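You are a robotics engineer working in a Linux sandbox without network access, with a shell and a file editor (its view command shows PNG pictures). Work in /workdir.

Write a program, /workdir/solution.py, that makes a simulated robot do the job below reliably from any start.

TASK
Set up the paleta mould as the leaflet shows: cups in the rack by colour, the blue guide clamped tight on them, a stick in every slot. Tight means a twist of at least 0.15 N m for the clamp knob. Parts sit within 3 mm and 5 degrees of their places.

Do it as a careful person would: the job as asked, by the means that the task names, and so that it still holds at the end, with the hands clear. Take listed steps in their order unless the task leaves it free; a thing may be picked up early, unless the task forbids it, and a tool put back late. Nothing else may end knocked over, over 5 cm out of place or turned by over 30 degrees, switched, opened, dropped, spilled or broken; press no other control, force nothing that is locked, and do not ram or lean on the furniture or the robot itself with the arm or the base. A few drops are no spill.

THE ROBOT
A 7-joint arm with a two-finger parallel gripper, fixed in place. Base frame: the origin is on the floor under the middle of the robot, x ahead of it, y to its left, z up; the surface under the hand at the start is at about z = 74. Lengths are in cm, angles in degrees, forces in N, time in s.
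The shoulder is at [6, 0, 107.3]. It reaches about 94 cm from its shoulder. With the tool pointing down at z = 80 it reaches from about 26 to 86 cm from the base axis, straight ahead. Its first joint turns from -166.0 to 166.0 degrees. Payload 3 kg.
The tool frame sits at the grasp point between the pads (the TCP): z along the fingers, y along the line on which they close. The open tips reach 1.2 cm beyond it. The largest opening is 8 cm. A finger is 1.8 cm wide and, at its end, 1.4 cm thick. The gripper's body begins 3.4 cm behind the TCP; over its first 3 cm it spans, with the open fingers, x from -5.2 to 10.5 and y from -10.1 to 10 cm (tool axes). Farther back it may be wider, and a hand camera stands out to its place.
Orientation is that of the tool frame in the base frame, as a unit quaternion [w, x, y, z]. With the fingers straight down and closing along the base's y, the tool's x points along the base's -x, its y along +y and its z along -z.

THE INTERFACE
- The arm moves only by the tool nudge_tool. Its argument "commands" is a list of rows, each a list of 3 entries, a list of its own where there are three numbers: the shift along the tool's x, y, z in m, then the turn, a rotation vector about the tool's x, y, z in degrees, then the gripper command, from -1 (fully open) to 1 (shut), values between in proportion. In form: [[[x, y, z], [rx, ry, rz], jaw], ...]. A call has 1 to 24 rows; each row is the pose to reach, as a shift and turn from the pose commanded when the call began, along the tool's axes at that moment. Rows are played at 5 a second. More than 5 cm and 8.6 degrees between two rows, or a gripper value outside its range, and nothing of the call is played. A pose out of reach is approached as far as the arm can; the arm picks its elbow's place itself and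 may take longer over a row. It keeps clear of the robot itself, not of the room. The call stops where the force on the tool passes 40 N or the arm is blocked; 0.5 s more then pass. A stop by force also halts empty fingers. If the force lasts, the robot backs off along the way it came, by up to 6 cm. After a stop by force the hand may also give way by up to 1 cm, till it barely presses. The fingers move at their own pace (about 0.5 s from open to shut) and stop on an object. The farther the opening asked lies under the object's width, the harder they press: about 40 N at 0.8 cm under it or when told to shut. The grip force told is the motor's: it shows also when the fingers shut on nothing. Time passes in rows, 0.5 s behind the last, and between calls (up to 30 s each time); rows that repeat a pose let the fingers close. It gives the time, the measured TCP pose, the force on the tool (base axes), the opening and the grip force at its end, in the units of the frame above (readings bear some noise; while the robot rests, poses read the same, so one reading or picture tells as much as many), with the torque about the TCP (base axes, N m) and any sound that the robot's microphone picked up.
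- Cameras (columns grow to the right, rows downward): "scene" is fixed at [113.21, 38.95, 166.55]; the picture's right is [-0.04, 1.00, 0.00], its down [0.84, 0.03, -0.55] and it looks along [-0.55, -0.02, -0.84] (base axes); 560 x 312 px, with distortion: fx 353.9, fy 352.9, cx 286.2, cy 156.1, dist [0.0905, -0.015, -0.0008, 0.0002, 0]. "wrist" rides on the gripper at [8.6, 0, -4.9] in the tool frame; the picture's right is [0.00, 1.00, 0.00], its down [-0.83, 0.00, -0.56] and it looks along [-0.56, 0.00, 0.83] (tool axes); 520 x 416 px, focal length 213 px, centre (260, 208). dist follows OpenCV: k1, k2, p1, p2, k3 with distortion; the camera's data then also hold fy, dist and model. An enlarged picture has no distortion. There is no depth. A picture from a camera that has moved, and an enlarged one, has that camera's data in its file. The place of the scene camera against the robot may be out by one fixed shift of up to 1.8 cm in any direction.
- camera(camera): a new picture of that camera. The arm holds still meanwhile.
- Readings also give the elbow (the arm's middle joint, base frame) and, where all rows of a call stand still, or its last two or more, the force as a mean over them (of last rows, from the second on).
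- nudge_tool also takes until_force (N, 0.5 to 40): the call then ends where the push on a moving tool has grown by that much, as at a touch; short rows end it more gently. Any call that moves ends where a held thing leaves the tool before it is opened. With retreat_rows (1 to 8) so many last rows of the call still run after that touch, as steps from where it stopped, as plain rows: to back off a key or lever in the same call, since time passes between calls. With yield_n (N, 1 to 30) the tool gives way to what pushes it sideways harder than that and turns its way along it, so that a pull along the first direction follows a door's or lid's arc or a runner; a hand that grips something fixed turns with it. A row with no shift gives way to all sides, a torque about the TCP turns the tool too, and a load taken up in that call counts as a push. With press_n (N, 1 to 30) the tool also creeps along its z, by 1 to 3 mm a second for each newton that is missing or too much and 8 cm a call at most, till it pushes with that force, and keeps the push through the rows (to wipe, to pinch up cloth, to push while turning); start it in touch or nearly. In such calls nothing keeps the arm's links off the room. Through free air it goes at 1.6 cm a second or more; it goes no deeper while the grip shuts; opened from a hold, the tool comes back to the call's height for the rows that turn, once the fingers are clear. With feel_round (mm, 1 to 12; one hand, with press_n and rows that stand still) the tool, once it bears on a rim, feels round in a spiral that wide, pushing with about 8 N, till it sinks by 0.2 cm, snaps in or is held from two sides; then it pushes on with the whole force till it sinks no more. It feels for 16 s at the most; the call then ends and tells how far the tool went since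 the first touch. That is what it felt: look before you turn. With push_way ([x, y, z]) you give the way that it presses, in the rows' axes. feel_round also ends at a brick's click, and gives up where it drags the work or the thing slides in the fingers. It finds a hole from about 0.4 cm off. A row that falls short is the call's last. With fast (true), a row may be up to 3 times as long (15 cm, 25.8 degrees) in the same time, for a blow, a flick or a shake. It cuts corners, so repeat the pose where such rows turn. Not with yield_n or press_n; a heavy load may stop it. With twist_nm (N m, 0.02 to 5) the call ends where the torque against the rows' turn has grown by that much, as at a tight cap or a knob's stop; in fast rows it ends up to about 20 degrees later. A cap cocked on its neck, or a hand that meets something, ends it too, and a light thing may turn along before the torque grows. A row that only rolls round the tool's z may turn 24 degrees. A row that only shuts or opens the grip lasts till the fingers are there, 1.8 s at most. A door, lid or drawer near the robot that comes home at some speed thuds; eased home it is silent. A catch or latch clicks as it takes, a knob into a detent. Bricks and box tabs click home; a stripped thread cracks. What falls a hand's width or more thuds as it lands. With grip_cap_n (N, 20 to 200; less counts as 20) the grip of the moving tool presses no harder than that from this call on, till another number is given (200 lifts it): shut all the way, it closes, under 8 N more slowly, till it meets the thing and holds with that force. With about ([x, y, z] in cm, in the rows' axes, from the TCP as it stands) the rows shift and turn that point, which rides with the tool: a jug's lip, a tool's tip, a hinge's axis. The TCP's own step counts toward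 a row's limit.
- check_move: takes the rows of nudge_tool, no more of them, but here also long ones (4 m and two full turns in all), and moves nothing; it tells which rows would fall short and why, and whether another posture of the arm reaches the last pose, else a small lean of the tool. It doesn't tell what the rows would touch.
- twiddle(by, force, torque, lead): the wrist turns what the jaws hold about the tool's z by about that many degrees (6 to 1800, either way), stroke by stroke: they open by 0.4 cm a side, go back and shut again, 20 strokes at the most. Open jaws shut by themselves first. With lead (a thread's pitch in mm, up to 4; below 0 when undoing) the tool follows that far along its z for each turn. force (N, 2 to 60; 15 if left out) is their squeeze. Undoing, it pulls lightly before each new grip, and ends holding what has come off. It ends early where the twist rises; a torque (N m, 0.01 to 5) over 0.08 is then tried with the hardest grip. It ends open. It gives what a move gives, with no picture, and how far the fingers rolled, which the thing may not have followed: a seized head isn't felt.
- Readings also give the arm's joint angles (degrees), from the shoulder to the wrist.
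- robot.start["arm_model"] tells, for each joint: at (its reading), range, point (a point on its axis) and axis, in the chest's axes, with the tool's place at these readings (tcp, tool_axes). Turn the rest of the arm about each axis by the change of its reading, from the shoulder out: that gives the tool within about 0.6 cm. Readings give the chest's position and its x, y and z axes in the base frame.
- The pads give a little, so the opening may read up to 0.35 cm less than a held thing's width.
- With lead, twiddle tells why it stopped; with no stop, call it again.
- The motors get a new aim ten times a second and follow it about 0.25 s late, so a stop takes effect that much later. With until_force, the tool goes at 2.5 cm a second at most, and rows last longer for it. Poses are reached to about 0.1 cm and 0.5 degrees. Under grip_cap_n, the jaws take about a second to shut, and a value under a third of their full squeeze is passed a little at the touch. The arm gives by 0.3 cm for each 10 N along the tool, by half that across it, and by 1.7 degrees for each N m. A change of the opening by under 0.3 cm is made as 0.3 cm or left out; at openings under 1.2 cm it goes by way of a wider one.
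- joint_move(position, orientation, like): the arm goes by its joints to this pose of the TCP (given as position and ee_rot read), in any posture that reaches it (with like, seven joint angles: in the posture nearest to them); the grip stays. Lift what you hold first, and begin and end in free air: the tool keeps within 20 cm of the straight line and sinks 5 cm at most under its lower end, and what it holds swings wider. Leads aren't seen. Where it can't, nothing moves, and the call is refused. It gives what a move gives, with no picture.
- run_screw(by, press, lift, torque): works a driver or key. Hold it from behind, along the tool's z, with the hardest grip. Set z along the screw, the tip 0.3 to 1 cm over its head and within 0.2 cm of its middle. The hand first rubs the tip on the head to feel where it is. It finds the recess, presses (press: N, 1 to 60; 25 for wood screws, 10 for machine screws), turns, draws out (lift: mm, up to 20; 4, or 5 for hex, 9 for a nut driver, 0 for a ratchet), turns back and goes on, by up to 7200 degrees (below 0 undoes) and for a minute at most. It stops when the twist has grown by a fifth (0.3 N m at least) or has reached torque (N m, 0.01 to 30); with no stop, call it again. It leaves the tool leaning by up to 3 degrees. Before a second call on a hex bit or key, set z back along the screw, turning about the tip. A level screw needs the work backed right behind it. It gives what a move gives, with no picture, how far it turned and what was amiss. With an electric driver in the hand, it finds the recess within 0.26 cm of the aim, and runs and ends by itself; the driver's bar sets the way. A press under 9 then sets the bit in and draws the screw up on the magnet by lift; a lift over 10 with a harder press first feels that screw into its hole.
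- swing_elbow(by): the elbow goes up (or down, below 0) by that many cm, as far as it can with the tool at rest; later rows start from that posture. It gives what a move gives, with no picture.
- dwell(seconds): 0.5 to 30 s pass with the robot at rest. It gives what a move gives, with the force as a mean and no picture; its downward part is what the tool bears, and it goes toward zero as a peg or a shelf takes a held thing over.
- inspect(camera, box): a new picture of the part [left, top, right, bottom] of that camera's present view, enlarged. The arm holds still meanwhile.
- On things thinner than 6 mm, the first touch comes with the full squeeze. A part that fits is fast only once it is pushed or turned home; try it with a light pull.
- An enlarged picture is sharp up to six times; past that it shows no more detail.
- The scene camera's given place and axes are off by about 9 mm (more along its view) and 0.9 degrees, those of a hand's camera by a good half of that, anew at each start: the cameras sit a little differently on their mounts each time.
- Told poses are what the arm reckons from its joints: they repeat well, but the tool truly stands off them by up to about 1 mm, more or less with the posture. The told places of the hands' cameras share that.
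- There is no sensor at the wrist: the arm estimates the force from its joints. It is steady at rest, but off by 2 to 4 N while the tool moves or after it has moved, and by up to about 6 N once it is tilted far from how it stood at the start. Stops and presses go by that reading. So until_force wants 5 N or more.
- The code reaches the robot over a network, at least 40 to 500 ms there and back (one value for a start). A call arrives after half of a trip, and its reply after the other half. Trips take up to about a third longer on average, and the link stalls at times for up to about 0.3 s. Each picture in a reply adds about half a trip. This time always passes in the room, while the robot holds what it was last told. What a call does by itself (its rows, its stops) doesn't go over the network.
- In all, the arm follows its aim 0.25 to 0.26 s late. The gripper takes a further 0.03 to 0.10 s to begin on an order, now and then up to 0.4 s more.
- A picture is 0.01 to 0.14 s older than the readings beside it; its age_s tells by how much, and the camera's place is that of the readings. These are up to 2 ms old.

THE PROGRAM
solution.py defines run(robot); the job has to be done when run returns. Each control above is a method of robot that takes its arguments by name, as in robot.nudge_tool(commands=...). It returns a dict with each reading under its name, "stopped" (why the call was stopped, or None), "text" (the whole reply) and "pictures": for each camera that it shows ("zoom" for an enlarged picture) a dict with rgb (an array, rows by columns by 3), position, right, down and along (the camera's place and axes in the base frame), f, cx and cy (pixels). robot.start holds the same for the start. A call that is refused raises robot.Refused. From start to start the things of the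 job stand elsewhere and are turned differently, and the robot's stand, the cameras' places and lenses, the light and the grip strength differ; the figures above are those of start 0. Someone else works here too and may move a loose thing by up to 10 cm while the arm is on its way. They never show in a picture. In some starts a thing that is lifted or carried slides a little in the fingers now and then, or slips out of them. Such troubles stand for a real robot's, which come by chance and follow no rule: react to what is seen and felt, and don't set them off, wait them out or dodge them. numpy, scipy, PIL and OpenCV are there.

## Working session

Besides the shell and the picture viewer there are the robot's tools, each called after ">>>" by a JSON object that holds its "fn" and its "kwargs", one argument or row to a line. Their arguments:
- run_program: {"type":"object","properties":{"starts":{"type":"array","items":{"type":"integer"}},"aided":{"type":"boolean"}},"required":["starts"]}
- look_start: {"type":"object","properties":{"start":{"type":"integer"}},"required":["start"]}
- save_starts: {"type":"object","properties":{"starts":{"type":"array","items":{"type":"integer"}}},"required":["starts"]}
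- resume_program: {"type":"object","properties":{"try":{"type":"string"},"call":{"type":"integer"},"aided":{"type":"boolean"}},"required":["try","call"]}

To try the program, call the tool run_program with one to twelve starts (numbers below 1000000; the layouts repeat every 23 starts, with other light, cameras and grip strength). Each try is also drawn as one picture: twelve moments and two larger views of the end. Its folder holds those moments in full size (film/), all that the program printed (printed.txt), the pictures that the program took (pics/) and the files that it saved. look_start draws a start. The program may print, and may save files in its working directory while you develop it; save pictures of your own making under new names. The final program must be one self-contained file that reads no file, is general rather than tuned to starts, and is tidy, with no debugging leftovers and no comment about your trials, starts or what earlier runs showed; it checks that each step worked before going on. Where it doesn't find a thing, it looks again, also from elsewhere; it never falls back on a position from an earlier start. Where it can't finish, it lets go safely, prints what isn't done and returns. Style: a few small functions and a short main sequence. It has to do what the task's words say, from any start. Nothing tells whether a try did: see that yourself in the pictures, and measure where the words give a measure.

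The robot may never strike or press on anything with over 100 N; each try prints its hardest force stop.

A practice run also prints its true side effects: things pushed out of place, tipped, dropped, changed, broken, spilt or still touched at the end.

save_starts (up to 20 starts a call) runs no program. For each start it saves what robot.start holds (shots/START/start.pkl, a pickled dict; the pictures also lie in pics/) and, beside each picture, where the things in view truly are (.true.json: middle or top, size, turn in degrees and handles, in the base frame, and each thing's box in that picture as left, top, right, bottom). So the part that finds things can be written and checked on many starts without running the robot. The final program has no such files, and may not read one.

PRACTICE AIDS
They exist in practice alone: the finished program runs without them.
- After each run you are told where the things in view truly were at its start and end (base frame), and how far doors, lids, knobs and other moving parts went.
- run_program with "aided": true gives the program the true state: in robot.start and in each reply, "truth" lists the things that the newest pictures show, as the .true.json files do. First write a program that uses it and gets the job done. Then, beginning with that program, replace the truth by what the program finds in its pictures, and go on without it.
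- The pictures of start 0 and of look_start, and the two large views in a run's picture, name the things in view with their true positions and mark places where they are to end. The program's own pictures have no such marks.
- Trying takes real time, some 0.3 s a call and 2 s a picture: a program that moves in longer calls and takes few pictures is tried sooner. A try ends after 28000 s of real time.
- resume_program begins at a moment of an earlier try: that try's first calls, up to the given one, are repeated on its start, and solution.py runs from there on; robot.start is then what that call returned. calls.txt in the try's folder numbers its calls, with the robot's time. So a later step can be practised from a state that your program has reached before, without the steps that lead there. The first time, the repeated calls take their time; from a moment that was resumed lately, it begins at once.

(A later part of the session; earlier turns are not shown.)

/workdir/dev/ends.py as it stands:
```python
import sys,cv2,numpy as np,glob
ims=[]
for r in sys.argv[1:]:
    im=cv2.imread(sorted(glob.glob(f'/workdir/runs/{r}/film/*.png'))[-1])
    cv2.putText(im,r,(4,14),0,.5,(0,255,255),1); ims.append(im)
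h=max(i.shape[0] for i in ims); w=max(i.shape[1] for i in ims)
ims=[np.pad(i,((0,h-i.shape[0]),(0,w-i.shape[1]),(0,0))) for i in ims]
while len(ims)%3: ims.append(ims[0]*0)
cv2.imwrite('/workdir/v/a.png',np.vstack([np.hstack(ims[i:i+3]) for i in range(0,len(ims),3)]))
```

>>> {"fn": "run_program", "kwargs": {
  "starts": [1047,1048,1049,1050,1051,1052,1053,1054,1055,1056,1057,1058]
}}

```text
start 1047: the program ran to its end; ended at 1526 s after 830 calls; force stops 0; side effects: none; picture: runs/073_start1047/film.png
truly, at the start (base frame, cm): red paleta cup middle [60.5, -18.5, 79.6], turned 90.0 degrees; paleta stick middle [62.3, 32.5, 80.9], turned 90.0 degrees; red paleta cup middle [71.7, -37.9, 75.1], turned -2.0 degrees; paleta stick middle [56.3, 32.5, 80.9], turned 90.0 degrees; yellow paleta cup middle [53.3, -13.5, 79.6], turned 122.0 degrees; paleta stick middle [62.3, 36.7, 80.9], turned 90.0 degrees; yellow paleta cup middle [75.7, -16.2, 79.6], turned -148.0 degrees; paleta stick middle [56.3, 36.7, 80.9], turned 90.0 degrees; green paleta cup middle [76.5, -22.7, 79.6], turned -176.0 degrees; paleta stick middle [62.3, 40.9, 80.9], turned 90.0 degrees; green paleta cup middle [48.3, -29.1, 79.6], turned -106.0 degrees; paleta stick middle [56.3, 40.9, 80.9], turned 90.0 degrees; purple paleta cup middle [65.7, -12.0, 79.6], turned -66.0 degrees; paleta stick middle [62.3, 45.1, 80.9], turned 90.0 degrees; purple paleta cup middle [57.9, -26.3, 79.6], turned 75.0 degrees; paleta stick middle [56.3, 45.1, 80.9], turned 90.0 degrees
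truly, at the end (base frame, cm): red paleta cup middle [59.5, -0.4, 80.1], turned 89.0 degrees; paleta stick middle [59.6, 5.7, 81.8], turned 90.0 degrees; red paleta cup middle [54.3, -0.3, 80.1], turned -91.0 degrees; paleta stick middle [59.6, 11.9, 81.8], turned 89.0 degrees; yellow paleta cup middle [59.6, 5.8, 80.1], turned -91.0 degrees; paleta stick middle [54.4, 5.7, 81.8], turned 90.0 degrees; yellow paleta cup middle [54.4, 5.8, 80.1], turned -91.0 degrees; paleta stick middle [54.5, 11.9, 81.8], turned 89.0 degrees; green paleta cup middle [59.6, 12.0, 80.1], turned -91.0 degrees; paleta stick middle [54.6, 18.2, 81.8], turned 90.0 degrees; green paleta cup middle [54.3, 12.0, 80.1], turned -91.0 degrees; paleta stick middle [59.8, 18.1, 81.8], turned 89.0 degrees; purple paleta cup middle [54.5, 18.2, 80.1], turned -91.0 degrees; paleta stick middle [59.6, -0.6, 81.8], turned 90.0 degrees; purple paleta cup middle [59.7, 18.2, 80.1], turned 90.0 degrees; paleta stick middle [54.3, -0.4, 81.8], turned 90.0 degrees
The mould is set up.

start 1048: the program ran to its end; ended at 1887 s after 829 calls; force stops 0; side effects: none; picture: runs/073_start1048/film.png
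truly, at the start (base frame, cm): red paleta cup middle [73.8, 25.9, 79.6], turned 162.0 degrees; paleta stick middle [35.2, 67.1, 80.9], turned 135.0 degrees; red paleta cup middle [85.4, 35.4, 79.6], turned 102.0 degrees; paleta stick middle [31.0, 62.8, 80.9], turned 135.0 degrees; yellow paleta cup middle [54.6, 25.3, 79.6], turned -31.0 degrees; paleta stick middle [32.3, 70.0, 80.9], turned 135.0 degrees; yellow paleta cup middle [69.7, 40.7, 79.6], turned 135.0 degrees; paleta stick middle [28.0, 65.8, 80.9], turned 135.0 degrees; green paleta cup middle [74.8, 43.1, 79.6], turned 81.0 degrees; paleta stick middle [29.3, 73.0, 80.9], turned 135.0 degrees; green paleta cup middle [79.2, 12.8, 75.1], turned 44.0 degrees; paleta stick middle [25.1, 68.8, 80.9], turned 135.0 degrees; purple paleta cup middle [64.3, 35.4, 79.6], turned 135.0 degrees; paleta stick middle [26.3, 76.0, 80.9], turned 135.0 degrees; purple paleta cup middle [80.0, 22.3, 79.6], turned 59.0 degrees; paleta stick middle [22.1, 71.7, 80.9], turned 135.0 degrees
truly, at the end (base frame, cm): red paleta cup middle [56.5, 42.0, 80.1], turned -45.0 degrees; paleta stick middle [52.1, 46.5, 81.8], turned 135.0 degrees; red paleta cup middle [52.8, 38.3, 80.1], turned -45.0 degrees; paleta stick middle [47.7, 50.9, 81.8], turned 135.0 degrees; yellow paleta cup middle [48.4, 42.7, 80.1], turned -45.0 degrees; paleta stick middle [56.5, 42.1, 81.8], turned 135.0 degrees; yellow paleta cup middle [52.0, 46.4, 80.1], turned 135.0 degrees; paleta stick middle [44.0, 47.1, 81.8], turned 135.0 degrees; green paleta cup middle [44.1, 47.0, 80.1], turned 135.0 degrees; paleta stick middle [48.4, 42.8, 81.8], turned 135.0 degrees; green paleta cup middle [47.6, 50.8, 80.1], turned -45.0 degrees; paleta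 stick middle [52.8, 38.4, 81.8], turned 135.0 degrees; purple paleta cup middle [39.6, 51.5, 80.1], turned 135.0 degrees; paleta stick middle [43.2, 55.2, 81.8], turned 135.0 degrees; purple paleta cup middle [43.3, 55.2, 80.1], turned 135.0 degrees; paleta stick middle [39.6, 51.6, 81.8], turned 136.0 degrees
The mould is set up.

start 1049: the program ran to its end; ended at 1996 s after 1241 calls; force stops 0; side effects: none; picture: runs/073_start1049/film.png
truly, at the start (base frame, cm): red paleta cup middle [33.5, 60.5, 79.6], turned -180.0 degrees; paleta stick middle [-17.5, 62.3, 80.9], turned 180.0 degrees; red paleta cup middle [44.3, 69.7, 79.6], turned 37.0 degrees; paleta stick middle [-17.5, 56.3, 80.9], turned 180.0 degrees; yellow paleta cup middle [25.5, 53.0, 79.6], turned -180.0 degrees; paleta stick middle [-21.7, 62.3, 80.9], turned 180.0 degrees; yellow paleta cup middle [25.6, 75.4, 79.6], turned -145.0 degrees; paleta stick middle [-21.7, 56.3, 80.9], turned 180.0 degrees; green paleta cup middle [38.6, 76.1, 79.6], turned -22.0 degrees; paleta stick middle [-25.9, 62.3, 80.9], turned 180.0 degrees; green paleta cup middle [47.4, 52.0, 78.4], turned 94.0 degrees; paleta stick middle [-25.9, 56.3, 80.9], turned 180.0 degrees; purple paleta cup middle [25.5, 60.5, 79.6], turned -180.0 degrees; paleta stick middle [-30.1, 62.3, 80.9], turned 180.0 degrees; purple paleta cup middle [54.4, 62.7, 75.1], turned -99.0 degrees; paleta stick middle [-30.1, 56.3, 80.9], turned 180.0 degrees
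truly, at the end (base frame, cm): red paleta cup middle [15.4, 54.3, 80.1], turned 180.0 degrees; paleta stick middle [3.1, 59.4, 81.8], turned -180.0 degrees; red paleta cup middle [15.3, 59.5, 80.1], turned -180.0 degrees; paleta stick middle [-3.3, 54.3, 81.8], turned 180.0 degrees; yellow paleta cup middle [9.2, 54.3, 80.1], turned -180.0 degrees; paleta stick middle [9.2, 59.4, 81.8], turned -180.0 degrees; yellow paleta cup middle [9.1, 59.5, 80.1], turned 0.0 degrees; paleta stick middle [15.3, 54.2, 81.8], turned 180.0 degrees; green paleta cup middle [2.9, 54.3, 80.1], turned -180.0 degrees; paleta stick middle [-3.3, 59.4, 81.8], turned 180.0 degrees; green paleta cup middle [3.0, 59.5, 80.1], turned 0.0 degrees; paleta stick middle [9.1, 54.2, 81.8], turned 180.0 degrees; purple paleta cup middle [-3.3, 54.3, 80.1], turned 180.0 degrees; paleta stick middle [15.4, 59.3, 81.8], turned 180.0 degrees; purple paleta cup middle [-3.3, 59.5, 80.1], turned -180.0 degrees; paleta stick middle [3.0, 54.2, 81.8], turned 180.0 degrees
The mould is set up.

start 1050: the program ran to its end; ended at 1428 s after 764 calls; force stops 0; side effects: none; picture: runs/073_start1050/film.png
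truly, at the start (base frame, cm): red paleta cup middle [35.0, 62.0, 79.6], turned -58.0 degrees; paleta stick middle [-17.5, 62.3, 80.9], turned -180.0 degrees; red paleta cup middle [41.7, 76.3, 79.6], turned 178.0 degrees; paleta stick middle [-17.5, 56.3, 80.9], turned -180.0 degrees; yellow paleta cup middle [28.5, 49.7, 79.6], turned 136.0 degrees; paleta stick middle [-21.7, 62.3, 80.9], turned -180.0 degrees; yellow paleta cup middle [28.8, 75.3, 79.6], turned 52.0 degrees; paleta stick middle [-21.7, 56.3, 80.9], turned -180.0 degrees; green paleta cup middle [35.7, 71.9, 79.6], turned -94.0 degrees; paleta stick middle [-25.9, 62.3, 80.9], turned -180.0 degrees; green paleta cup middle [43.8, 49.8, 79.6], turned -133.0 degrees; paleta stick middle [-25.9, 56.3, 80.9], turned -180.0 degrees; purple paleta cup middle [25.5, 60.5, 79.6], turned -180.0 degrees; paleta stick middle [-30.1, 62.3, 80.9], turned -180.0 degrees; purple paleta cup middle [42.7, 65.3, 79.6], turned 29.0 degrees; paleta stick middle [-30.1, 56.3, 80.9], turned -180.0 degrees
truly, at the end (base frame, cm): red paleta cup middle [15.3, 59.6, 80.1], turned 0.0 degrees; paleta stick middle [-3.3, 54.5, 81.8], turned 180.0 degrees; red paleta cup middle [15.2, 54.4, 80.1], turned 0.0 degrees; paleta stick middle [15.2, 54.5, 81.8], turned 180.0 degrees; yellow paleta cup middle [9.0, 54.4, 80.1], turned 180.0 degrees; paleta stick middle [15.2, 59.7, 81.8], turned 180.0 degrees; yellow paleta cup middle [9.0, 59.6, 80.1], turned 180.0 degrees; paleta stick middle [9.1, 54.5, 81.8], turned 180.0 degrees; green paleta cup middle [2.9, 54.4, 80.1], turned 0.0 degrees; paleta stick middle [2.8, 54.5, 81.8], turned 180.0 degrees; green paleta cup middle [2.8, 59.6, 80.1], turned 0.0 degrees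; paleta stick middle [9.0, 59.7, 81.8], turned -180.0 degrees; purple paleta cup middle [-3.4, 54.4, 80.1], turned 180.0 degrees; paleta stick middle [-3.2, 59.7, 81.8], turned 180.0 degrees; purple paleta cup middle [-3.4, 59.6, 80.1], turned 180.0 degrees; paleta stick middle [2.8, 59.7, 81.8], turned 180.0 degrees
The mould is set up.

start 1051: the program ran to its end; ended at 739 s after 511 calls; force stops 0; side effects: none; picture: runs/073_start1051/film.png
truly, at the start (base frame, cm): red paleta cup middle [66.3, 20.1, 79.6], turned -71.0 degrees; paleta stick middle [35.3, 60.0, 80.9], turned 135.0 degrees; red paleta cup middle [87.8, 27.6, 79.6], turned -83.0 degrees; paleta stick middle [31.0, 55.7, 80.9], turned 135.0 degrees; yellow paleta cup middle [57.8, 21.2, 79.6], turned 65.0 degrees; paleta stick middle [32.3, 63.0, 80.9], turned 135.0 degrees; yellow paleta cup middle [72.3, 36.4, 79.6], turned -80.0 degrees; paleta stick middle [28.0, 58.7, 80.9], turned 135.0 degrees; green paleta cup middle [79.5, 33.8, 79.6], turned 50.0 degrees; paleta stick middle [29.3, 65.9, 80.9], turned 135.0 degrees; green paleta cup middle [77.4, 5.4, 76.4], turned -41.0 degrees; paleta stick middle [25.1, 61.7, 80.9], turned 135.0 degrees; purple paleta cup middle [64.4, 28.3, 79.6], turned 135.0 degrees; paleta stick middle [26.4, 68.9, 80.9], turned 135.0 degrees; purple paleta cup middle [73.4, 20.3, 79.6], turned 146.0 degrees; paleta stick middle [22.1, 64.7, 80.9], turned 135.0 degrees
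truly, at the end (base frame, cm): red paleta cup middle [56.5, 34.9, 80.1], turned -45.0 degrees; paleta stick middle [35.3, 60.0, 80.9], turned 135.0 degrees; red paleta cup middle [95.7, 28.3, 75.8], turned -92.0 degrees; paleta stick middle [31.0, 55.7, 80.9], turned 135.0 degrees; yellow paleta cup middle [48.4, 35.6, 80.1], turned 135.0 degrees; paleta stick middle [32.3, 63.0, 80.9], turned 135.0 degrees; yellow paleta cup middle [52.1, 39.3, 80.1], turned -45.0 degrees; paleta stick middle [28.0, 58.7, 80.9], turned 135.0 degrees; green paleta cup middle [6.7, 49.9, 75.1], turned -119.0 degrees; paleta stick middle [29.3, 65.9, 80.9], turned 135.0 degrees; green paleta cup middle [77.4, 5.4, 76.4], turned -41.0 degrees; paleta stick middle [25.1, 61.7, 80.9], turned 135.0 degrees; purple paleta cup middle [39.8, 44.3, 80.1], turned 135.0 degrees; paleta stick middle [26.4, 68.9, 80.9], turned 135.0 degrees; purple paleta cup middle [43.3, 48.0, 80.1], turned 135.0 degrees; paleta stick middle [22.1, 64.7, 80.9], turned 135.0 degrees
Not done: cups in the rack, guide on the cups, guide clamped, sticks in the slots (no place to look from).

start 1052: the program ran to its end; ended at 1345 s after 775 calls; force stops 0; side effects: none; picture: runs/073_start1052/film.png
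truly, at the start (base frame, cm): red paleta cup middle [39.1, 56.1, 79.6], turned -32.0 degrees; paleta stick middle [-12.5, 62.3, 80.9], turned 180.0 degrees; red paleta cup middle [47.4, 67.2, 79.6], turned -79.0 degrees; paleta stick middle [-12.5, 56.3, 80.9], turned 180.0 degrees; yellow paleta cup middle [30.0, 51.1, 79.6], turned 63.0 degrees; paleta stick middle [-16.7, 62.3, 80.9], turned 180.0 degrees; yellow paleta cup middle [34.0, 71.4, 79.6], turned 58.0 degrees; paleta stick middle [-16.7, 56.3, 80.9], turned 180.0 degrees; green paleta cup middle [43.8, 74.8, 79.6], turned -39.0 degrees; paleta stick middle [-20.9, 62.3, 80.9], turned 180.0 degrees; green paleta cup middle [52.7, 52.0, 78.4], turned -95.0 degrees; paleta stick middle [-20.9, 56.3, 80.9], turned 180.0 degrees; purple paleta cup middle [30.5, 60.5, 79.6], turned -180.0 degrees; paleta stick middle [-25.1, 62.3, 80.9], turned 180.0 degrees; purple paleta cup middle [46.5, 60.5, 79.6], turned -180.0 degrees; paleta stick middle [-25.1, 56.3, 80.9], turned 180.0 degrees
truly, at the end (base frame, cm): red paleta cup middle [20.3, 59.5, 80.1], turned 0.0 degrees; paleta stick middle [20.4, 59.7, 81.8], turned -180.0 degrees; red paleta cup middle [20.3, 54.3, 80.1], turned 0.0 degrees; paleta stick middle [14.2, 59.6, 81.8], turned -180.0 degrees; yellow paleta cup middle [14.1, 54.3, 80.1], turned 0.0 degrees; paleta stick middle [8.0, 59.6, 81.8], turned -180.0 degrees; yellow paleta cup middle [14.1, 59.5, 80.1], turned -180.0 degrees; paleta stick middle [14.4, 54.4, 81.8], turned -180.0 degrees; green paleta cup middle [7.9, 59.6, 80.1], turned 180.0 degrees; paleta stick middle [20.5, 54.4, 81.8], turned -180.0 degrees; green paleta cup middle [8.0, 54.4, 80.1], turned 0.0 degrees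; paleta stick middle [8.0, 54.4, 81.8], turned -180.0 degrees; purple paleta cup middle [1.7, 59.5, 80.1], turned -180.0 degrees; paleta stick middle [1.9, 59.6, 81.8], turned -180.0 degrees; purple paleta cup middle [1.7, 54.4, 80.1], turned -180.0 degrees; paleta stick middle [1.8, 54.3, 81.8], turned -180.0 degrees
The mould is set up.

start 1053: the program ran to its end; ended at 1496 s after 801 calls; force stops 0; side effects: none; picture: runs/073_start1053/film.png
truly, at the start (base frame, cm): red paleta cup middle [73.5, 19.1, 79.6], turned 135.0 degrees; paleta stick middle [38.8, 56.5, 80.9], turned 135.0 degrees; red paleta cup middle [87.0, 15.3, 79.6], turned 176.0 degrees; paleta stick middle [34.6, 52.2, 80.9], turned 135.0 degrees; yellow paleta cup middle [61.9, 16.3, 79.6], turned -29.0 degrees; paleta stick middle [35.8, 59.4, 80.9], turned 135.0 degrees; yellow paleta cup middle [79.0, 32.7, 79.6], turned 161.0 degrees; paleta stick middle [31.6, 55.2, 80.9], turned 135.0 degrees; green paleta cup middle [81.9, 25.3, 79.6], turned 158.0 degrees; paleta stick middle [32.9, 62.4, 80.9], turned 135.0 degrees; green paleta cup middle [74.1, 2.2, 79.6], turned 41.0 degrees; paleta stick middle [28.6, 58.2, 80.9], turned 135.0 degrees; purple paleta cup middle [67.9, 24.7, 79.6], turned 135.0 degrees; paleta stick middle [29.9, 65.4, 80.9], turned 135.0 degrees; purple paleta cup middle [85.5, 4.4, 75.1], turned 40.0 degrees; paleta stick middle [25.6, 61.1, 80.9], turned 135.0 degrees
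truly, at the end (base frame, cm): red paleta cup middle [56.2, 27.5, 80.1], turned 135.0 degrees; paleta stick middle [43.0, 40.6, 81.8], turned 135.0 degrees; red paleta cup middle [60.0, 31.2, 80.1], turned -45.0 degrees; paleta stick middle [56.0, 27.5, 81.8], turned 135.0 degrees; yellow paleta cup middle [55.4, 35.6, 80.1], turned 135.0 degrees; paleta stick middle [47.3, 36.2, 81.8], turned 135.0 degrees; yellow paleta cup middle [51.8, 31.9, 80.1], turned 135.0 degrees; paleta stick middle [51.7, 31.8, 81.8], turned 135.0 degrees; green paleta cup middle [51.2, 40.0, 80.1], turned 135.0 degrees; paleta stick middle [51.0, 39.9, 81.8], turned 134.0 degrees; green paleta cup middle [47.4, 36.2, 80.1], turned 135.0 degrees; paleta stick middle [55.4, 35.5, 81.8], turned 135.0 degrees; purple paleta cup middle [43.0, 40.7, 80.1], turned 135.0 degrees; paleta stick middle [46.6, 44.3, 81.8], turned 135.0 degrees; purple paleta cup middle [46.7, 44.4, 80.1], turned -45.0 degrees; paleta stick middle [59.7, 31.2, 81.8], turned 135.0 degrees
The mould is set up.

start 1054: the program ran to its end; ended at 1405 s after 693 calls; force stops 0; side effects: none; picture: runs/073_start1054/film.png
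truly, at the start (base frame, cm): red paleta cup middle [54.6, -36.8, 79.6], turned -18.0 degrees; paleta stick middle [62.3, 12.5, 80.9], turned 90.0 degrees; red paleta cup middle [69.8, -44.1, 79.6], turned 174.0 degrees; paleta stick middle [56.3, 12.5, 80.9], turned 90.0 degrees; yellow paleta cup middle [53.0, -30.5, 79.6], turned 90.0 degrees; paleta stick middle [62.3, 16.7, 80.9], turned 90.0 degrees; yellow paleta cup middle [68.0, -30.5, 79.6], turned 90.0 degrees; paleta stick middle [56.3, 16.7, 80.9], turned 90.0 degrees; green paleta cup middle [72.7, -32.5, 79.6], turned 72.0 degrees; paleta stick middle [62.3, 20.9, 80.9], turned 90.0 degrees; green paleta cup middle [48.7, -45.7, 79.6], turned 160.0 degrees; paleta stick middle [56.3, 20.9, 80.9], turned 90.0 degrees; purple paleta cup middle [60.5, -30.5, 79.6], turned 90.0 degrees; paleta stick middle [62.3, 25.1, 80.9], turned 90.0 degrees; purple paleta cup middle [59.2, -50.5, 79.6], turned 159.0 degrees; paleta stick middle [56.3, 25.1, 80.9], turned 90.0 degrees
truly, at the end (base frame, cm): red paleta cup middle [54.3, -20.3, 80.1], turned 90.0 degrees; paleta stick middle [59.4, -7.7, 81.8], turned 90.0 degrees; red paleta cup middle [59.5, -20.2, 80.1], turned -90.0 degrees; paleta stick middle [54.2, -13.9, 81.8], turned 91.0 degrees; yellow paleta cup middle [59.5, -14.0, 80.1], turned 90.0 degrees; paleta stick middle [59.4, -1.5, 81.8], turned 90.0 degrees; yellow paleta cup middle [54.2, -14.1, 80.1], turned 90.0 degrees; paleta stick middle [54.2, -7.7, 81.8], turned 90.0 degrees; green paleta cup middle [59.5, -7.8, 80.1], turned 90.0 degrees; paleta stick middle [59.4, -13.9, 81.8], turned 91.0 degrees; green paleta cup middle [54.3, -7.9, 80.1], turned -90.0 degrees; paleta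 stick middle [59.5, -20.1, 81.8], turned 90.0 degrees; purple paleta cup middle [54.2, -1.6, 80.1], turned 90.0 degrees; paleta stick middle [54.2, -1.5, 81.8], turned 90.0 degrees; purple paleta cup middle [59.4, -1.6, 80.1], turned -90.0 degrees; paleta stick middle [54.3, -20.1, 81.8], turned 90.0 degrees
The mould is set up.

start 1055: the program ran to its end; ended at 1567 s after 807 calls; force stops 0; side effects: none; picture: runs/073_start1055/film.png
truly, at the start (base frame, cm): red paleta cup middle [69.3, 13.9, 79.6], turned -46.0 degrees; paleta stick middle [38.8, 56.5, 80.9], turned 135.0 degrees; red paleta cup middle [85.7, 24.9, 79.6], turned -136.0 degrees; paleta stick middle [34.5, 52.2, 80.9], turned 135.0 degrees; yellow paleta cup middle [61.0, 15.6, 79.6], turned 133.0 degrees; paleta stick middle [35.8, 59.4, 80.9], turned 135.0 degrees; yellow paleta cup middle [73.2, 30.1, 79.6], turned 135.0 degrees; paleta stick middle [31.6, 55.2, 80.9], turned 135.0 degrees; green paleta cup middle [81.7, 28.2, 79.6], turned 14.0 degrees; paleta stick middle [32.8, 62.4, 80.9], turned 135.0 degrees; green paleta cup middle [69.9, 4.4, 79.6], turned -141.0 degrees; paleta stick middle [28.6, 58.2, 80.9], turned 135.0 degrees; purple paleta cup middle [67.9, 24.7, 79.6], turned 135.0 degrees; paleta stick middle [29.9, 65.4, 80.9], turned 135.0 degrees; purple paleta cup middle [80.7, 11.4, 79.6], turned -132.0 degrees; paleta stick middle [25.6, 61.1, 80.9], turned 135.0 degrees
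truly, at the end (base frame, cm): red paleta cup middle [60.0, 31.3, 80.1], turned -45.0 degrees; paleta stick middle [43.1, 40.9, 81.8], turned 135.0 degrees; red paleta cup middle [56.4, 27.6, 80.1], turned -45.0 degrees; paleta stick middle [51.9, 32.2, 81.8], turned 135.0 degrees; yellow paleta cup middle [51.9, 32.0, 80.1], turned 135.0 degrees; paleta stick middle [55.6, 35.9, 81.8], turned 135.0 degrees; yellow paleta cup middle [55.6, 35.7, 80.1], turned 135.0 degrees; paleta stick middle [51.2, 40.2, 81.8], turned 136.0 degrees; green paleta cup middle [51.1, 40.1, 80.1], turned 135.0 degrees; paleta stick middle [47.5, 36.5, 81.8], turned 135.0 degrees; green paleta cup middle [47.5, 36.4, 80.1], turned -45.0 degrees; paleta stick middle [60.1, 31.4, 81.8], turned 135.0 degrees; purple paleta cup middle [43.1, 40.7, 80.1], turned 135.0 degrees; paleta stick middle [56.3, 27.8, 81.8], turned 135.0 degrees; purple paleta cup middle [46.8, 44.5, 80.1], turned -45.0 degrees; paleta stick middle [46.8, 44.6, 81.8], turned 136.0 degrees
The mould is set up.

start 1056: the program ran to its end; ended at 1448 s after 764 calls; force stops 0; side effects: none; picture: runs/073_start1056/film.png
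truly, at the start (base frame, cm): red paleta cup middle [62.7, 25.0, 79.6], turned -150.0 degrees; paleta stick middle [31.7, 63.5, 80.9], turned 135.0 degrees; red paleta cup middle [84.5, 26.6, 79.6], turned -156.0 degrees; paleta stick middle [27.5, 59.3, 80.9], turned 135.0 degrees; yellow paleta cup middle [54.8, 22.8, 79.6], turned 91.0 degrees; paleta stick middle [28.8, 66.5, 80.9], turned 135.0 degrees; yellow paleta cup middle [68.7, 37.8, 79.6], turned -101.0 degrees; paleta stick middle [24.5, 62.3, 80.9], turned 135.0 degrees; green paleta cup middle [73.8, 31.2, 79.6], turned 137.0 degrees; paleta stick middle [25.8, 69.5, 80.9], turned 135.0 degrees; green paleta cup middle [66.5, 11.4, 79.6], turned 22.0 degrees; paleta stick middle [21.5, 65.2, 80.9], turned 135.0 degrees; purple paleta cup middle [60.8, 31.8, 79.6], turned 135.0 degrees; paleta stick middle [22.8, 72.4, 80.9], turned 135.0 degrees; purple paleta cup middle [74.5, 23.2, 79.6], turned 49.0 degrees; paleta stick middle [18.6, 68.2, 80.9], turned 135.0 degrees
truly, at the end (base frame, cm): red paleta cup middle [49.1, 34.6, 80.1], turned -45.0 degrees; paleta stick middle [49.1, 34.7, 81.8], turned 135.0 degrees; red paleta cup middle [52.9, 38.2, 80.1], turned -45.0 degrees; paleta stick middle [40.3, 43.3, 81.8], turned 136.0 degrees; yellow paleta cup middle [44.8, 39.0, 80.1], turned 135.0 degrees; paleta stick middle [44.0, 47.0, 81.8], turned 135.0 degrees; yellow paleta cup middle [48.5, 42.6, 80.1], turned -45.0 degrees; paleta stick middle [39.5, 51.5, 81.8], turned 135.0 degrees; green paleta cup middle [40.3, 43.4, 80.1], turned 135.0 degrees; paleta stick middle [44.6, 39.0, 81.8], turned 135.0 degrees; green paleta cup middle [44.0, 47.0, 80.1], turned 135.0 degrees;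 paleta stick middle [52.7, 38.3, 81.8], turned 135.0 degrees; purple paleta cup middle [39.6, 51.5, 80.1], turned 135.0 degrees; paleta stick middle [48.3, 42.6, 81.8], turned 135.0 degrees; purple paleta cup middle [35.9, 47.8, 80.1], turned 135.0 degrees; paleta stick middle [35.9, 47.7, 81.8], turned 135.0 degrees
The mould is set up.

start 1057: the program ran to its end; ended at 1702 s after 977 calls; force stops 0; side effects: none; picture: runs/073_start1057/film.png
truly, at the start (base frame, cm): red paleta cup middle [56.8, -38.4, 79.6], turned 91.0 degrees; paleta stick middle [62.3, 12.5, 80.9], turned 90.0 degrees; red paleta cup middle [72.3, -57.1, 76.4], turned -92.0 degrees; paleta stick middle [56.3, 12.5, 80.9], turned 90.0 degrees; yellow paleta cup middle [47.2, -33.2, 79.6], turned 106.0 degrees; paleta stick middle [62.3, 16.7, 80.9], turned 90.0 degrees; yellow paleta cup middle [70.7, -31.2, 79.6], turned -78.0 degrees; paleta stick middle [56.3, 16.7, 80.9], turned 90.0 degrees; green paleta cup middle [73.6, -39.9, 79.6], turned 162.0 degrees; paleta stick middle [62.3, 20.9, 80.9], turned 90.0 degrees; green paleta cup middle [49.8, -60.2, 75.1], turned 177.0 degrees; paleta stick middle [56.3, 20.9, 80.9], turned 90.0 degrees; purple paleta cup middle [62.6, -33.6, 79.6], turned 150.0 degrees; paleta stick middle [62.3, 25.1, 80.9], turned 90.0 degrees; purple paleta cup middle [64.1, -49.1, 79.6], turned 175.0 degrees; paleta stick middle [56.3, 25.1, 80.9], turned 90.0 degrees
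truly, at the end (base frame, cm): red paleta cup middle [59.4, -20.2, 80.1], turned 90.0 degrees; paleta stick middle [59.3, -7.8, 81.8], turned 90.0 degrees; red paleta cup middle [54.2, -20.2, 80.1], turned 90.0 degrees; paleta stick middle [54.2, -20.2, 81.8], turned 90.0 degrees; yellow paleta cup middle [59.5, -14.0, 80.1], turned 90.0 degrees; paleta stick middle [54.1, -14.0, 81.8], turned 90.0 degrees; yellow paleta cup middle [54.2, -14.0, 80.1], turned -90.0 degrees; paleta stick middle [59.4, -1.6, 81.8], turned 90.0 degrees; green paleta cup middle [54.2, -7.8, 80.1], turned -90.0 degrees; paleta stick middle [54.1, -7.9, 81.8], turned 90.0 degrees; green paleta cup middle [59.4, -7.8, 80.1], turned 90.0 degrees; paleta stick middle [59.3, -14.1, 81.8], turned 90.0 degrees; purple paleta cup middle [54.2, -1.6, 80.1], turned -90.0 degrees; paleta stick middle [54.1, -1.6, 81.8], turned 90.0 degrees; purple paleta cup middle [59.4, -1.6, 80.1], turned -90.0 degrees; paleta stick middle [59.4, -20.2, 81.8], turned 90.0 degrees
The mould is set up.

start 1058: the program ran to its end; ended at 2165 s after 959 calls; force stops 0; side effects: none; picture: runs/073_start1058/film.png
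truly, at the start (base frame, cm): red paleta cup middle [65.9, 23.5, 79.6], turned -87.0 degrees; paleta stick middle [31.7, 63.5, 80.9], turned 135.0 degrees; red paleta cup middle [88.3, 18.8, 75.1], turned 40.0 degrees; paleta stick middle [27.5, 59.3, 80.9], turned 135.0 degrees; yellow paleta cup middle [54.5, 26.4, 79.6], turned -139.0 degrees; paleta stick middle [28.8, 66.5, 80.9], turned 135.0 degrees; yellow paleta cup middle [73.5, 44.7, 79.6], turned -25.0 degrees; paleta stick middle [24.5, 62.3, 80.9], turned 135.0 degrees; green paleta cup middle [76.4, 33.9, 79.6], turned 3.0 degrees; paleta stick middle [25.8, 69.5, 80.9], turned 135.0 degrees; green paleta cup middle [62.2, 15.5, 79.6], turned -15.0 degrees; paleta stick middle [21.5, 65.2, 80.9], turned 135.0 degrees; purple paleta cup middle [60.8, 31.8, 79.6], turned 135.0 degrees; paleta stick middle [22.8, 72.4, 80.9], turned 135.0 degrees; purple paleta cup middle [75.7, 22.0, 79.6], turned 150.0 degrees; paleta stick middle [18.6, 68.2, 80.9], turned 135.0 degrees
truly, at the end (base frame, cm): red paleta cup middle [49.3, 34.7, 80.1], turned -44.0 degrees; paleta stick middle [44.2, 47.2, 81.8], turned 135.0 degrees; red paleta cup middle [53.0, 38.4, 80.1], turned -44.0 degrees; paleta stick middle [49.3, 34.7, 81.8], turned 135.0 degrees; yellow paleta cup middle [48.6, 42.8, 80.1], turned 135.0 degrees; paleta stick middle [40.5, 43.6, 81.8], turned 135.0 degrees; yellow paleta cup middle [44.9, 39.1, 80.1], turned -45.0 degrees; paleta stick middle [39.9, 51.6, 81.8], turned 135.0 degrees; green paleta cup middle [40.5, 43.4, 80.1], turned 135.0 degrees; paleta stick middle [44.9, 39.2, 81.8], turned 135.0 degrees; green paleta cup middle [44.2, 47.1, 80.1], turned 135.0 degrees; paleta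 stick middle [53.0, 38.4, 81.8], turned 135.0 degrees; purple paleta cup middle [39.7, 51.5, 80.1], turned 135.0 degrees; paleta stick middle [48.6, 42.8, 81.8], turned 135.0 degrees; purple paleta cup middle [36.1, 47.9, 80.1], turned 135.0 degrees; paleta stick middle [36.1, 47.9, 81.8], turned 135.0 degrees
The mould is set up.
```

```bash
cd /workdir; cmp solution.py final_v6.py && echo same; ls runs | grep ^073; python3 dev/ends.py $(cd runs; ls -d 073_*); cat runs/073_start1051/printed.txt | tail -20; ls runs/073_start1051; wc -l solution.py
```

```text
same
073_start1047
073_start1048
073_start1049
073_start1050
073_start1051
073_start1052
073_start1053
073_start1054
073_start1055
073_start1056
073_start1057
073_start1058
Not done: cups in the rack, guide on the cups, guide clamped, sticks in the slots (no place to look from).
calls.txt
film
film.png
pics
printed.txt
solution.py
2372 solution.py
```

View /workdir/v/a.png

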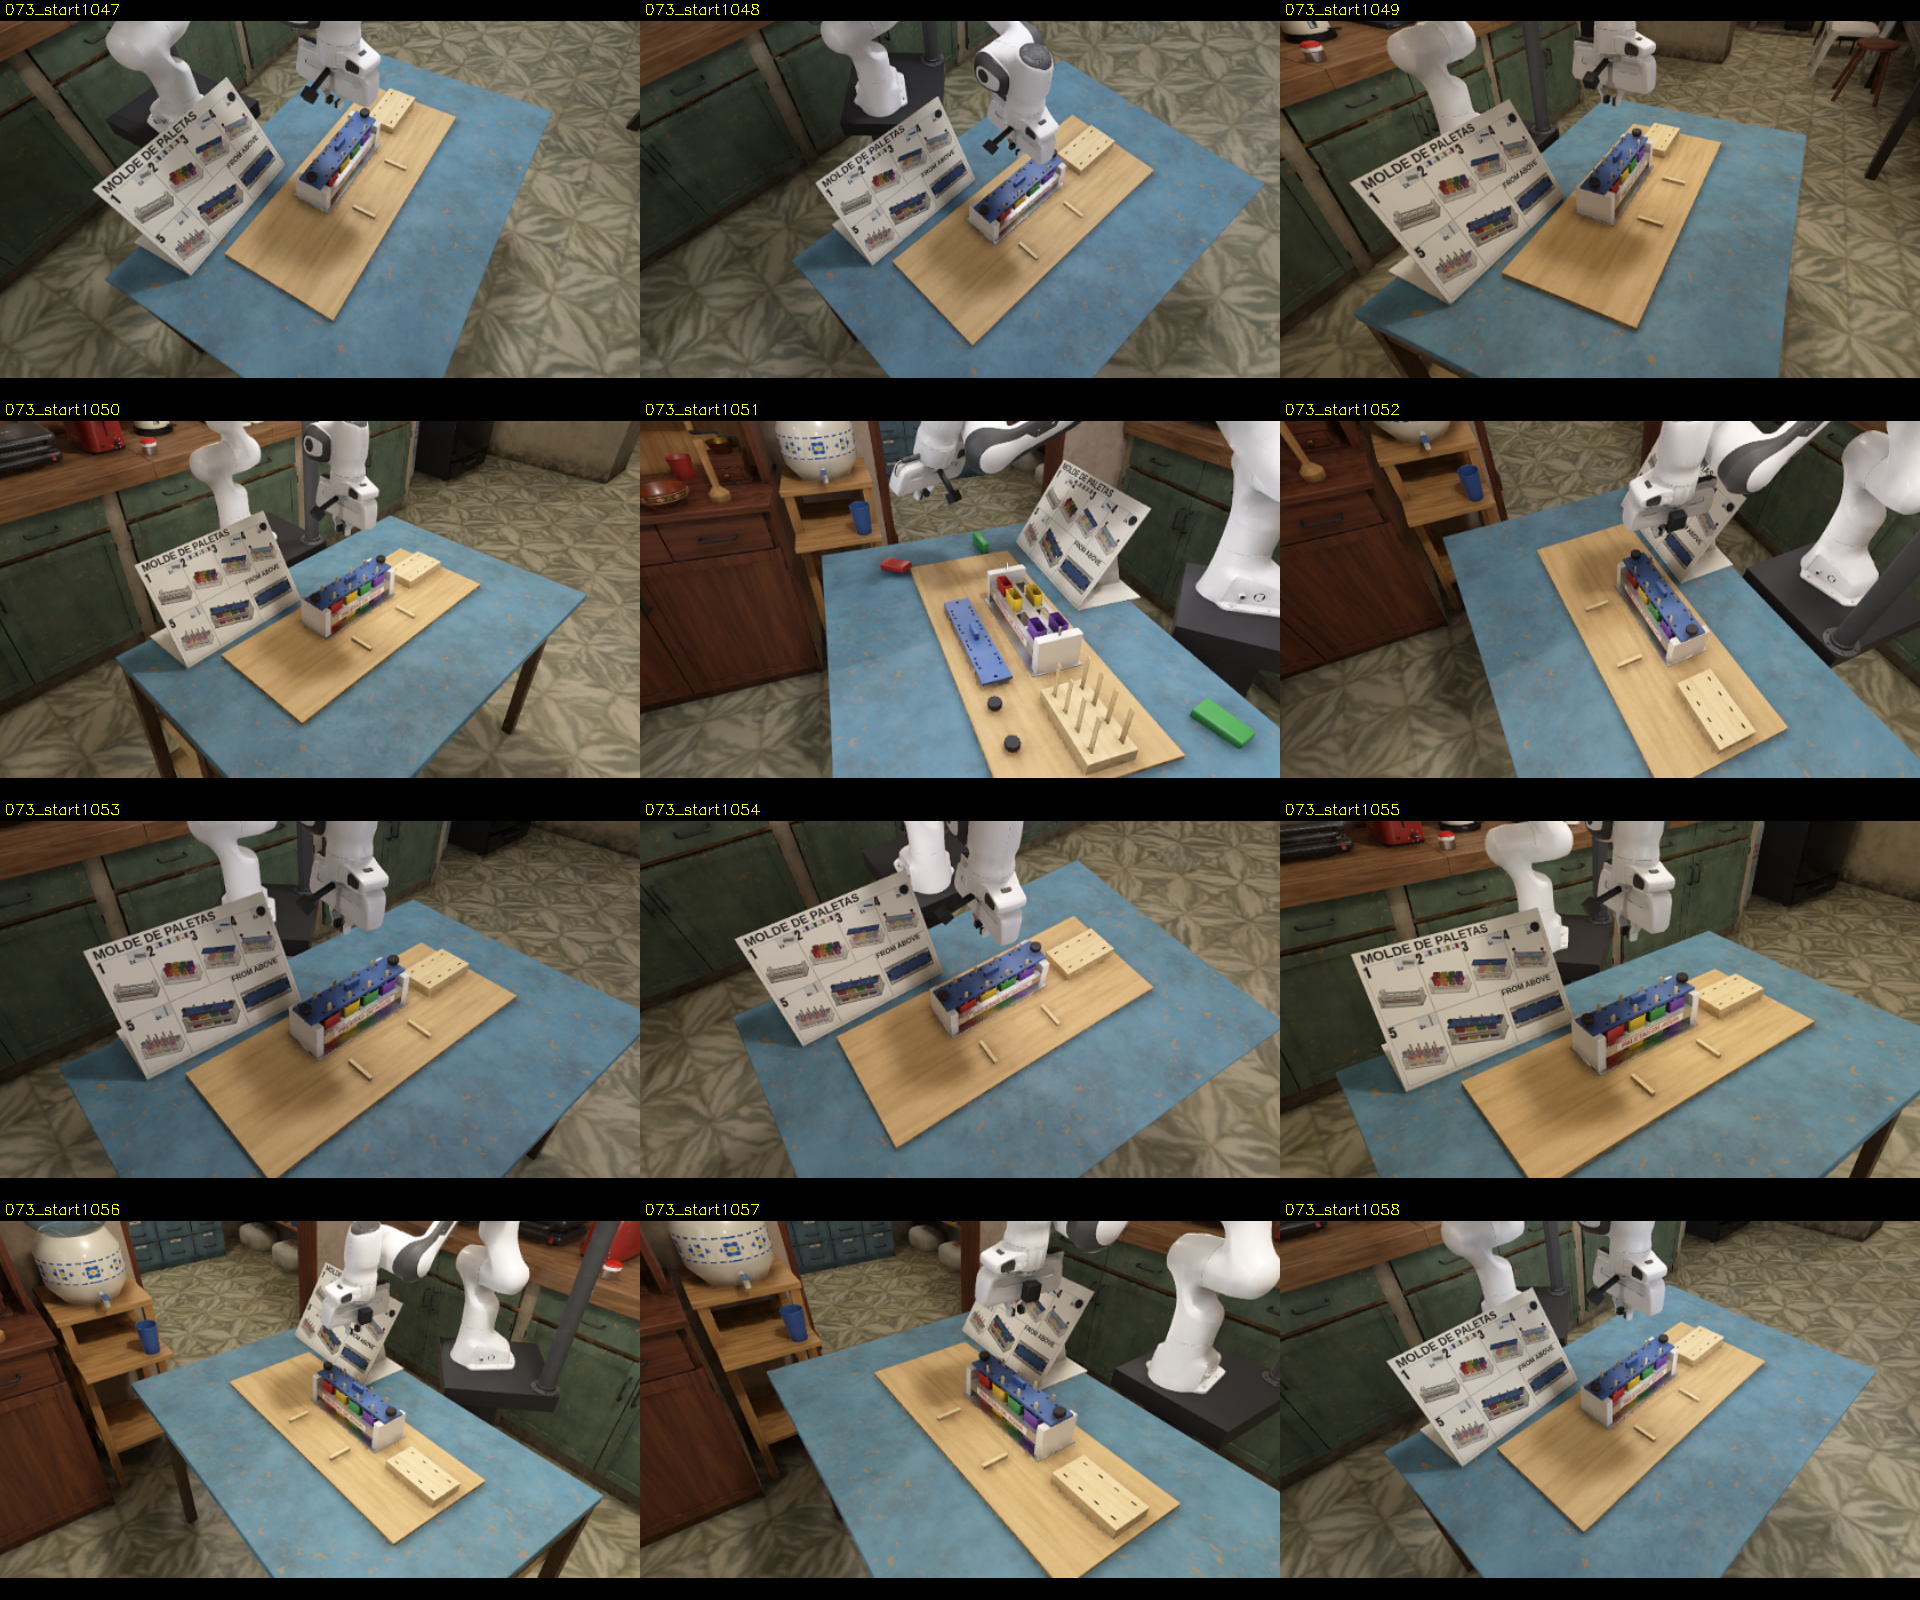

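View /workdir/runs/073_start1051/film.png

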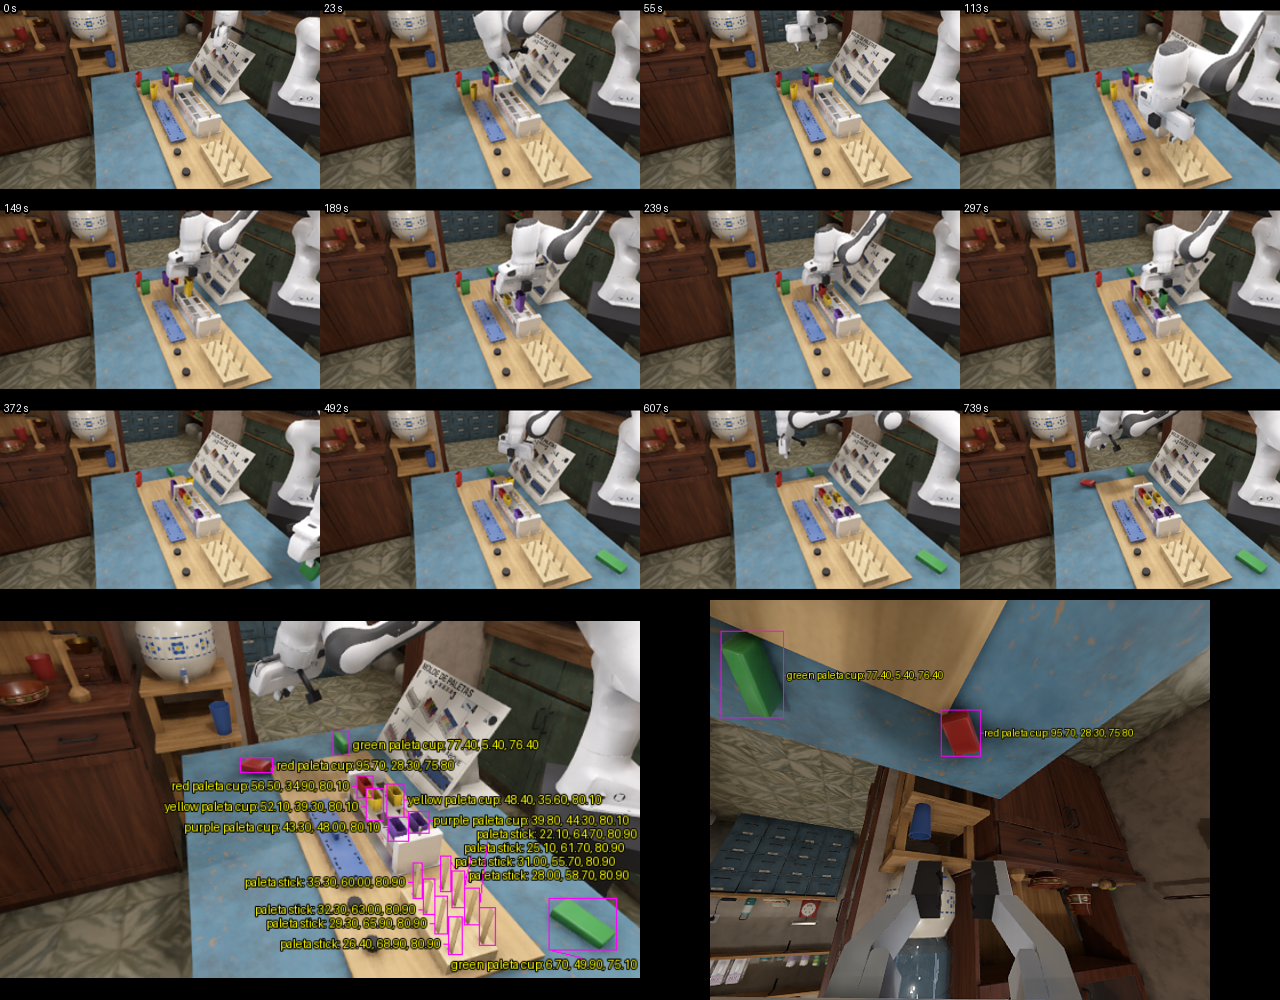

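```bash
cd /workdir; head -5 runs/073_start1051/calls.txt | cut -c1-300; wc -l runs/073_*/calls.txt; for d in runs/073_*; do echo $d; grep -i -c "thud\|left the\|leaves\|slip" $d/calls.txt; done; tail -90 runs/073_start1051/calls.txt | cut -c1-200; cat dev/sheet.py
```

```text
1 1.6 s nudge_tool
2 1.8 s camera
3 6.5 s nudge_tool
4 7.7 s joint_move
5 7.9 s camera
   830 runs/073_start1047/calls.txt
   829 runs/073_start1048/calls.txt
  1241 runs/073_start1049/calls.txt
   764 runs/073_start1050/calls.txt
   511 runs/073_start1051/calls.txt
   775 runs/073_start1052/calls.txt
   801 runs/073_start1053/calls.txt
   693 runs/073_start1054/calls.txt
   807 runs/073_start1055/calls.txt
   764 runs/073_start1056/calls.txt
   977 runs/073_start1057/calls.txt
   959 runs/073_start1058/calls.txt
  9951 total
runs/073_start1047
0
runs/073_start1048
0
runs/073_start1049
0
runs/073_start1050
0
runs/073_start1051
0
runs/073_start1052
0
runs/073_start1053
0
runs/073_start1054
0
runs/073_start1055
0
runs/073_start1056
0
runs/073_start1057
0
runs/073_start1058
0
422 661.6 s nudge_tool
423 663.0 s nudge_tool
424 664.2 s nudge_tool
425 664.4 s camera
426 664.7 s inspect
427 666.3 s nudge_tool
428 667.6 s nudge_tool
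429 667.9 s camera
430 668.2 s inspect
431 669.7 s nudge_tool
432 671.8 s nudge_tool
433 672.0 s camera
434 672.3 s inspect
435 674.6 s nudge_tool
436 675.9 s nudge_tool
437 676.1 s camera
438 676.4 s inspect
439 677.9 s nudge_tool
440 679.1 s nudge_tool
441 679.3 s camera
442 679.7 s inspect
443 681.2 s nudge_tool
444 682.6 s nudge_tool
445 682.8 s camera
446 683.2 s inspect
447 684.7 s nudge_tool
448 686.0 s nudge_tool
449 686.3 s camera
450 686.6 s inspect
451 688.1 s nudge_tool
452 689.4 s nudge_tool
453 689.6 s camera
454 689.9 s inspect
455 691.4 s nudge_tool
456 692.6 s nudge_tool
457 692.9 s camera
458 693.2 s inspect
459 694.8 s nudge_tool
460 696.0 s nudge_tool
461 696.2 s camera
462 696.5 s inspect
463 698.1 s nudge_tool
464 699.3 s nudge_tool
465 699.6 s camera
466 699.9 s inspect
467 701.4 s nudge_tool
468 702.8 s nudge_tool
469 703.0 s camera
470 703.3 s inspect
471 704.8 s nudge_tool
472 706.1 s nudge_tool
473 706.3 s camera
474 706.6 s inspect
475 708.3 s nudge_tool
476 709.6 s nudge_tool
477 709.8 s camera
478 710.2 s inspect
479 711.8 s nudge_tool
480 713.1 s nudge_tool
481 713.3 s camera
482 713.6 s inspect
483 715.2 s nudge_tool
484 716.6 s nudge_tool
485 716.8 s camera
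486 717.1 s inspect
487 718.6 s nudge_tool
488 719.9 s nudge_tool
489 720.2 s camera
490 720.5 s inspect
491 722.0 s nudge_tool
492 723.3 s nudge_tool
493 723.6 s camera
494 723.9 s inspect
495 725.4 s nudge_tool
496 726.7 s nudge_tool
497 727.0 s camera
498 727.3 s inspect
499 728.8 s nudge_tool
500 730.0 s nudge_tool
501 730.2 s camera
502 730.5 s inspect
503 732.0 s nudge_tool
504 733.3 s nudge_tool
505 733.5 s camera
506 733.8 s inspect
507 735.4 s nudge_tool
508 736.6 s nudge_tool
509 736.9 s camera
510 737.2 s inspect
511 739.3 s nudge_tool
import sys, glob, json, os
from PIL import Image, ImageDraw
run, a, b = sys.argv[1], int(sys.argv[2]), int(sys.argv[3])
kind = sys.argv[4] if len(sys.argv) > 4 else ''
fs = sorted((int(os.path.basename(f).split('_')[0]), f) for f in glob.glob(f'/workdir/runs/{run}/pics/*{kind}.png'))
fs = [(n, f) for n, f in fs if a <= n <= b]
W, H, C = 390, 312, 4
im = Image.new('RGB', (W * C, H * ((len(fs) + C - 1) // C)))
for i, (n, f) in enumerate(fs):
    p = Image.open(f).convert('RGB'); p.thumbnail((W, H)); j = json.load(open(f[:-3] + 'json'))
    ImageDraw.Draw(p).text((3, 3), f"{os.path.basename(f)} {j['position']}", fill='yellow')
    im.paste(p, (i % C * W, i // C * H))
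im.save('/workdir/v/a.png'); print(len(fs), im.size)
```

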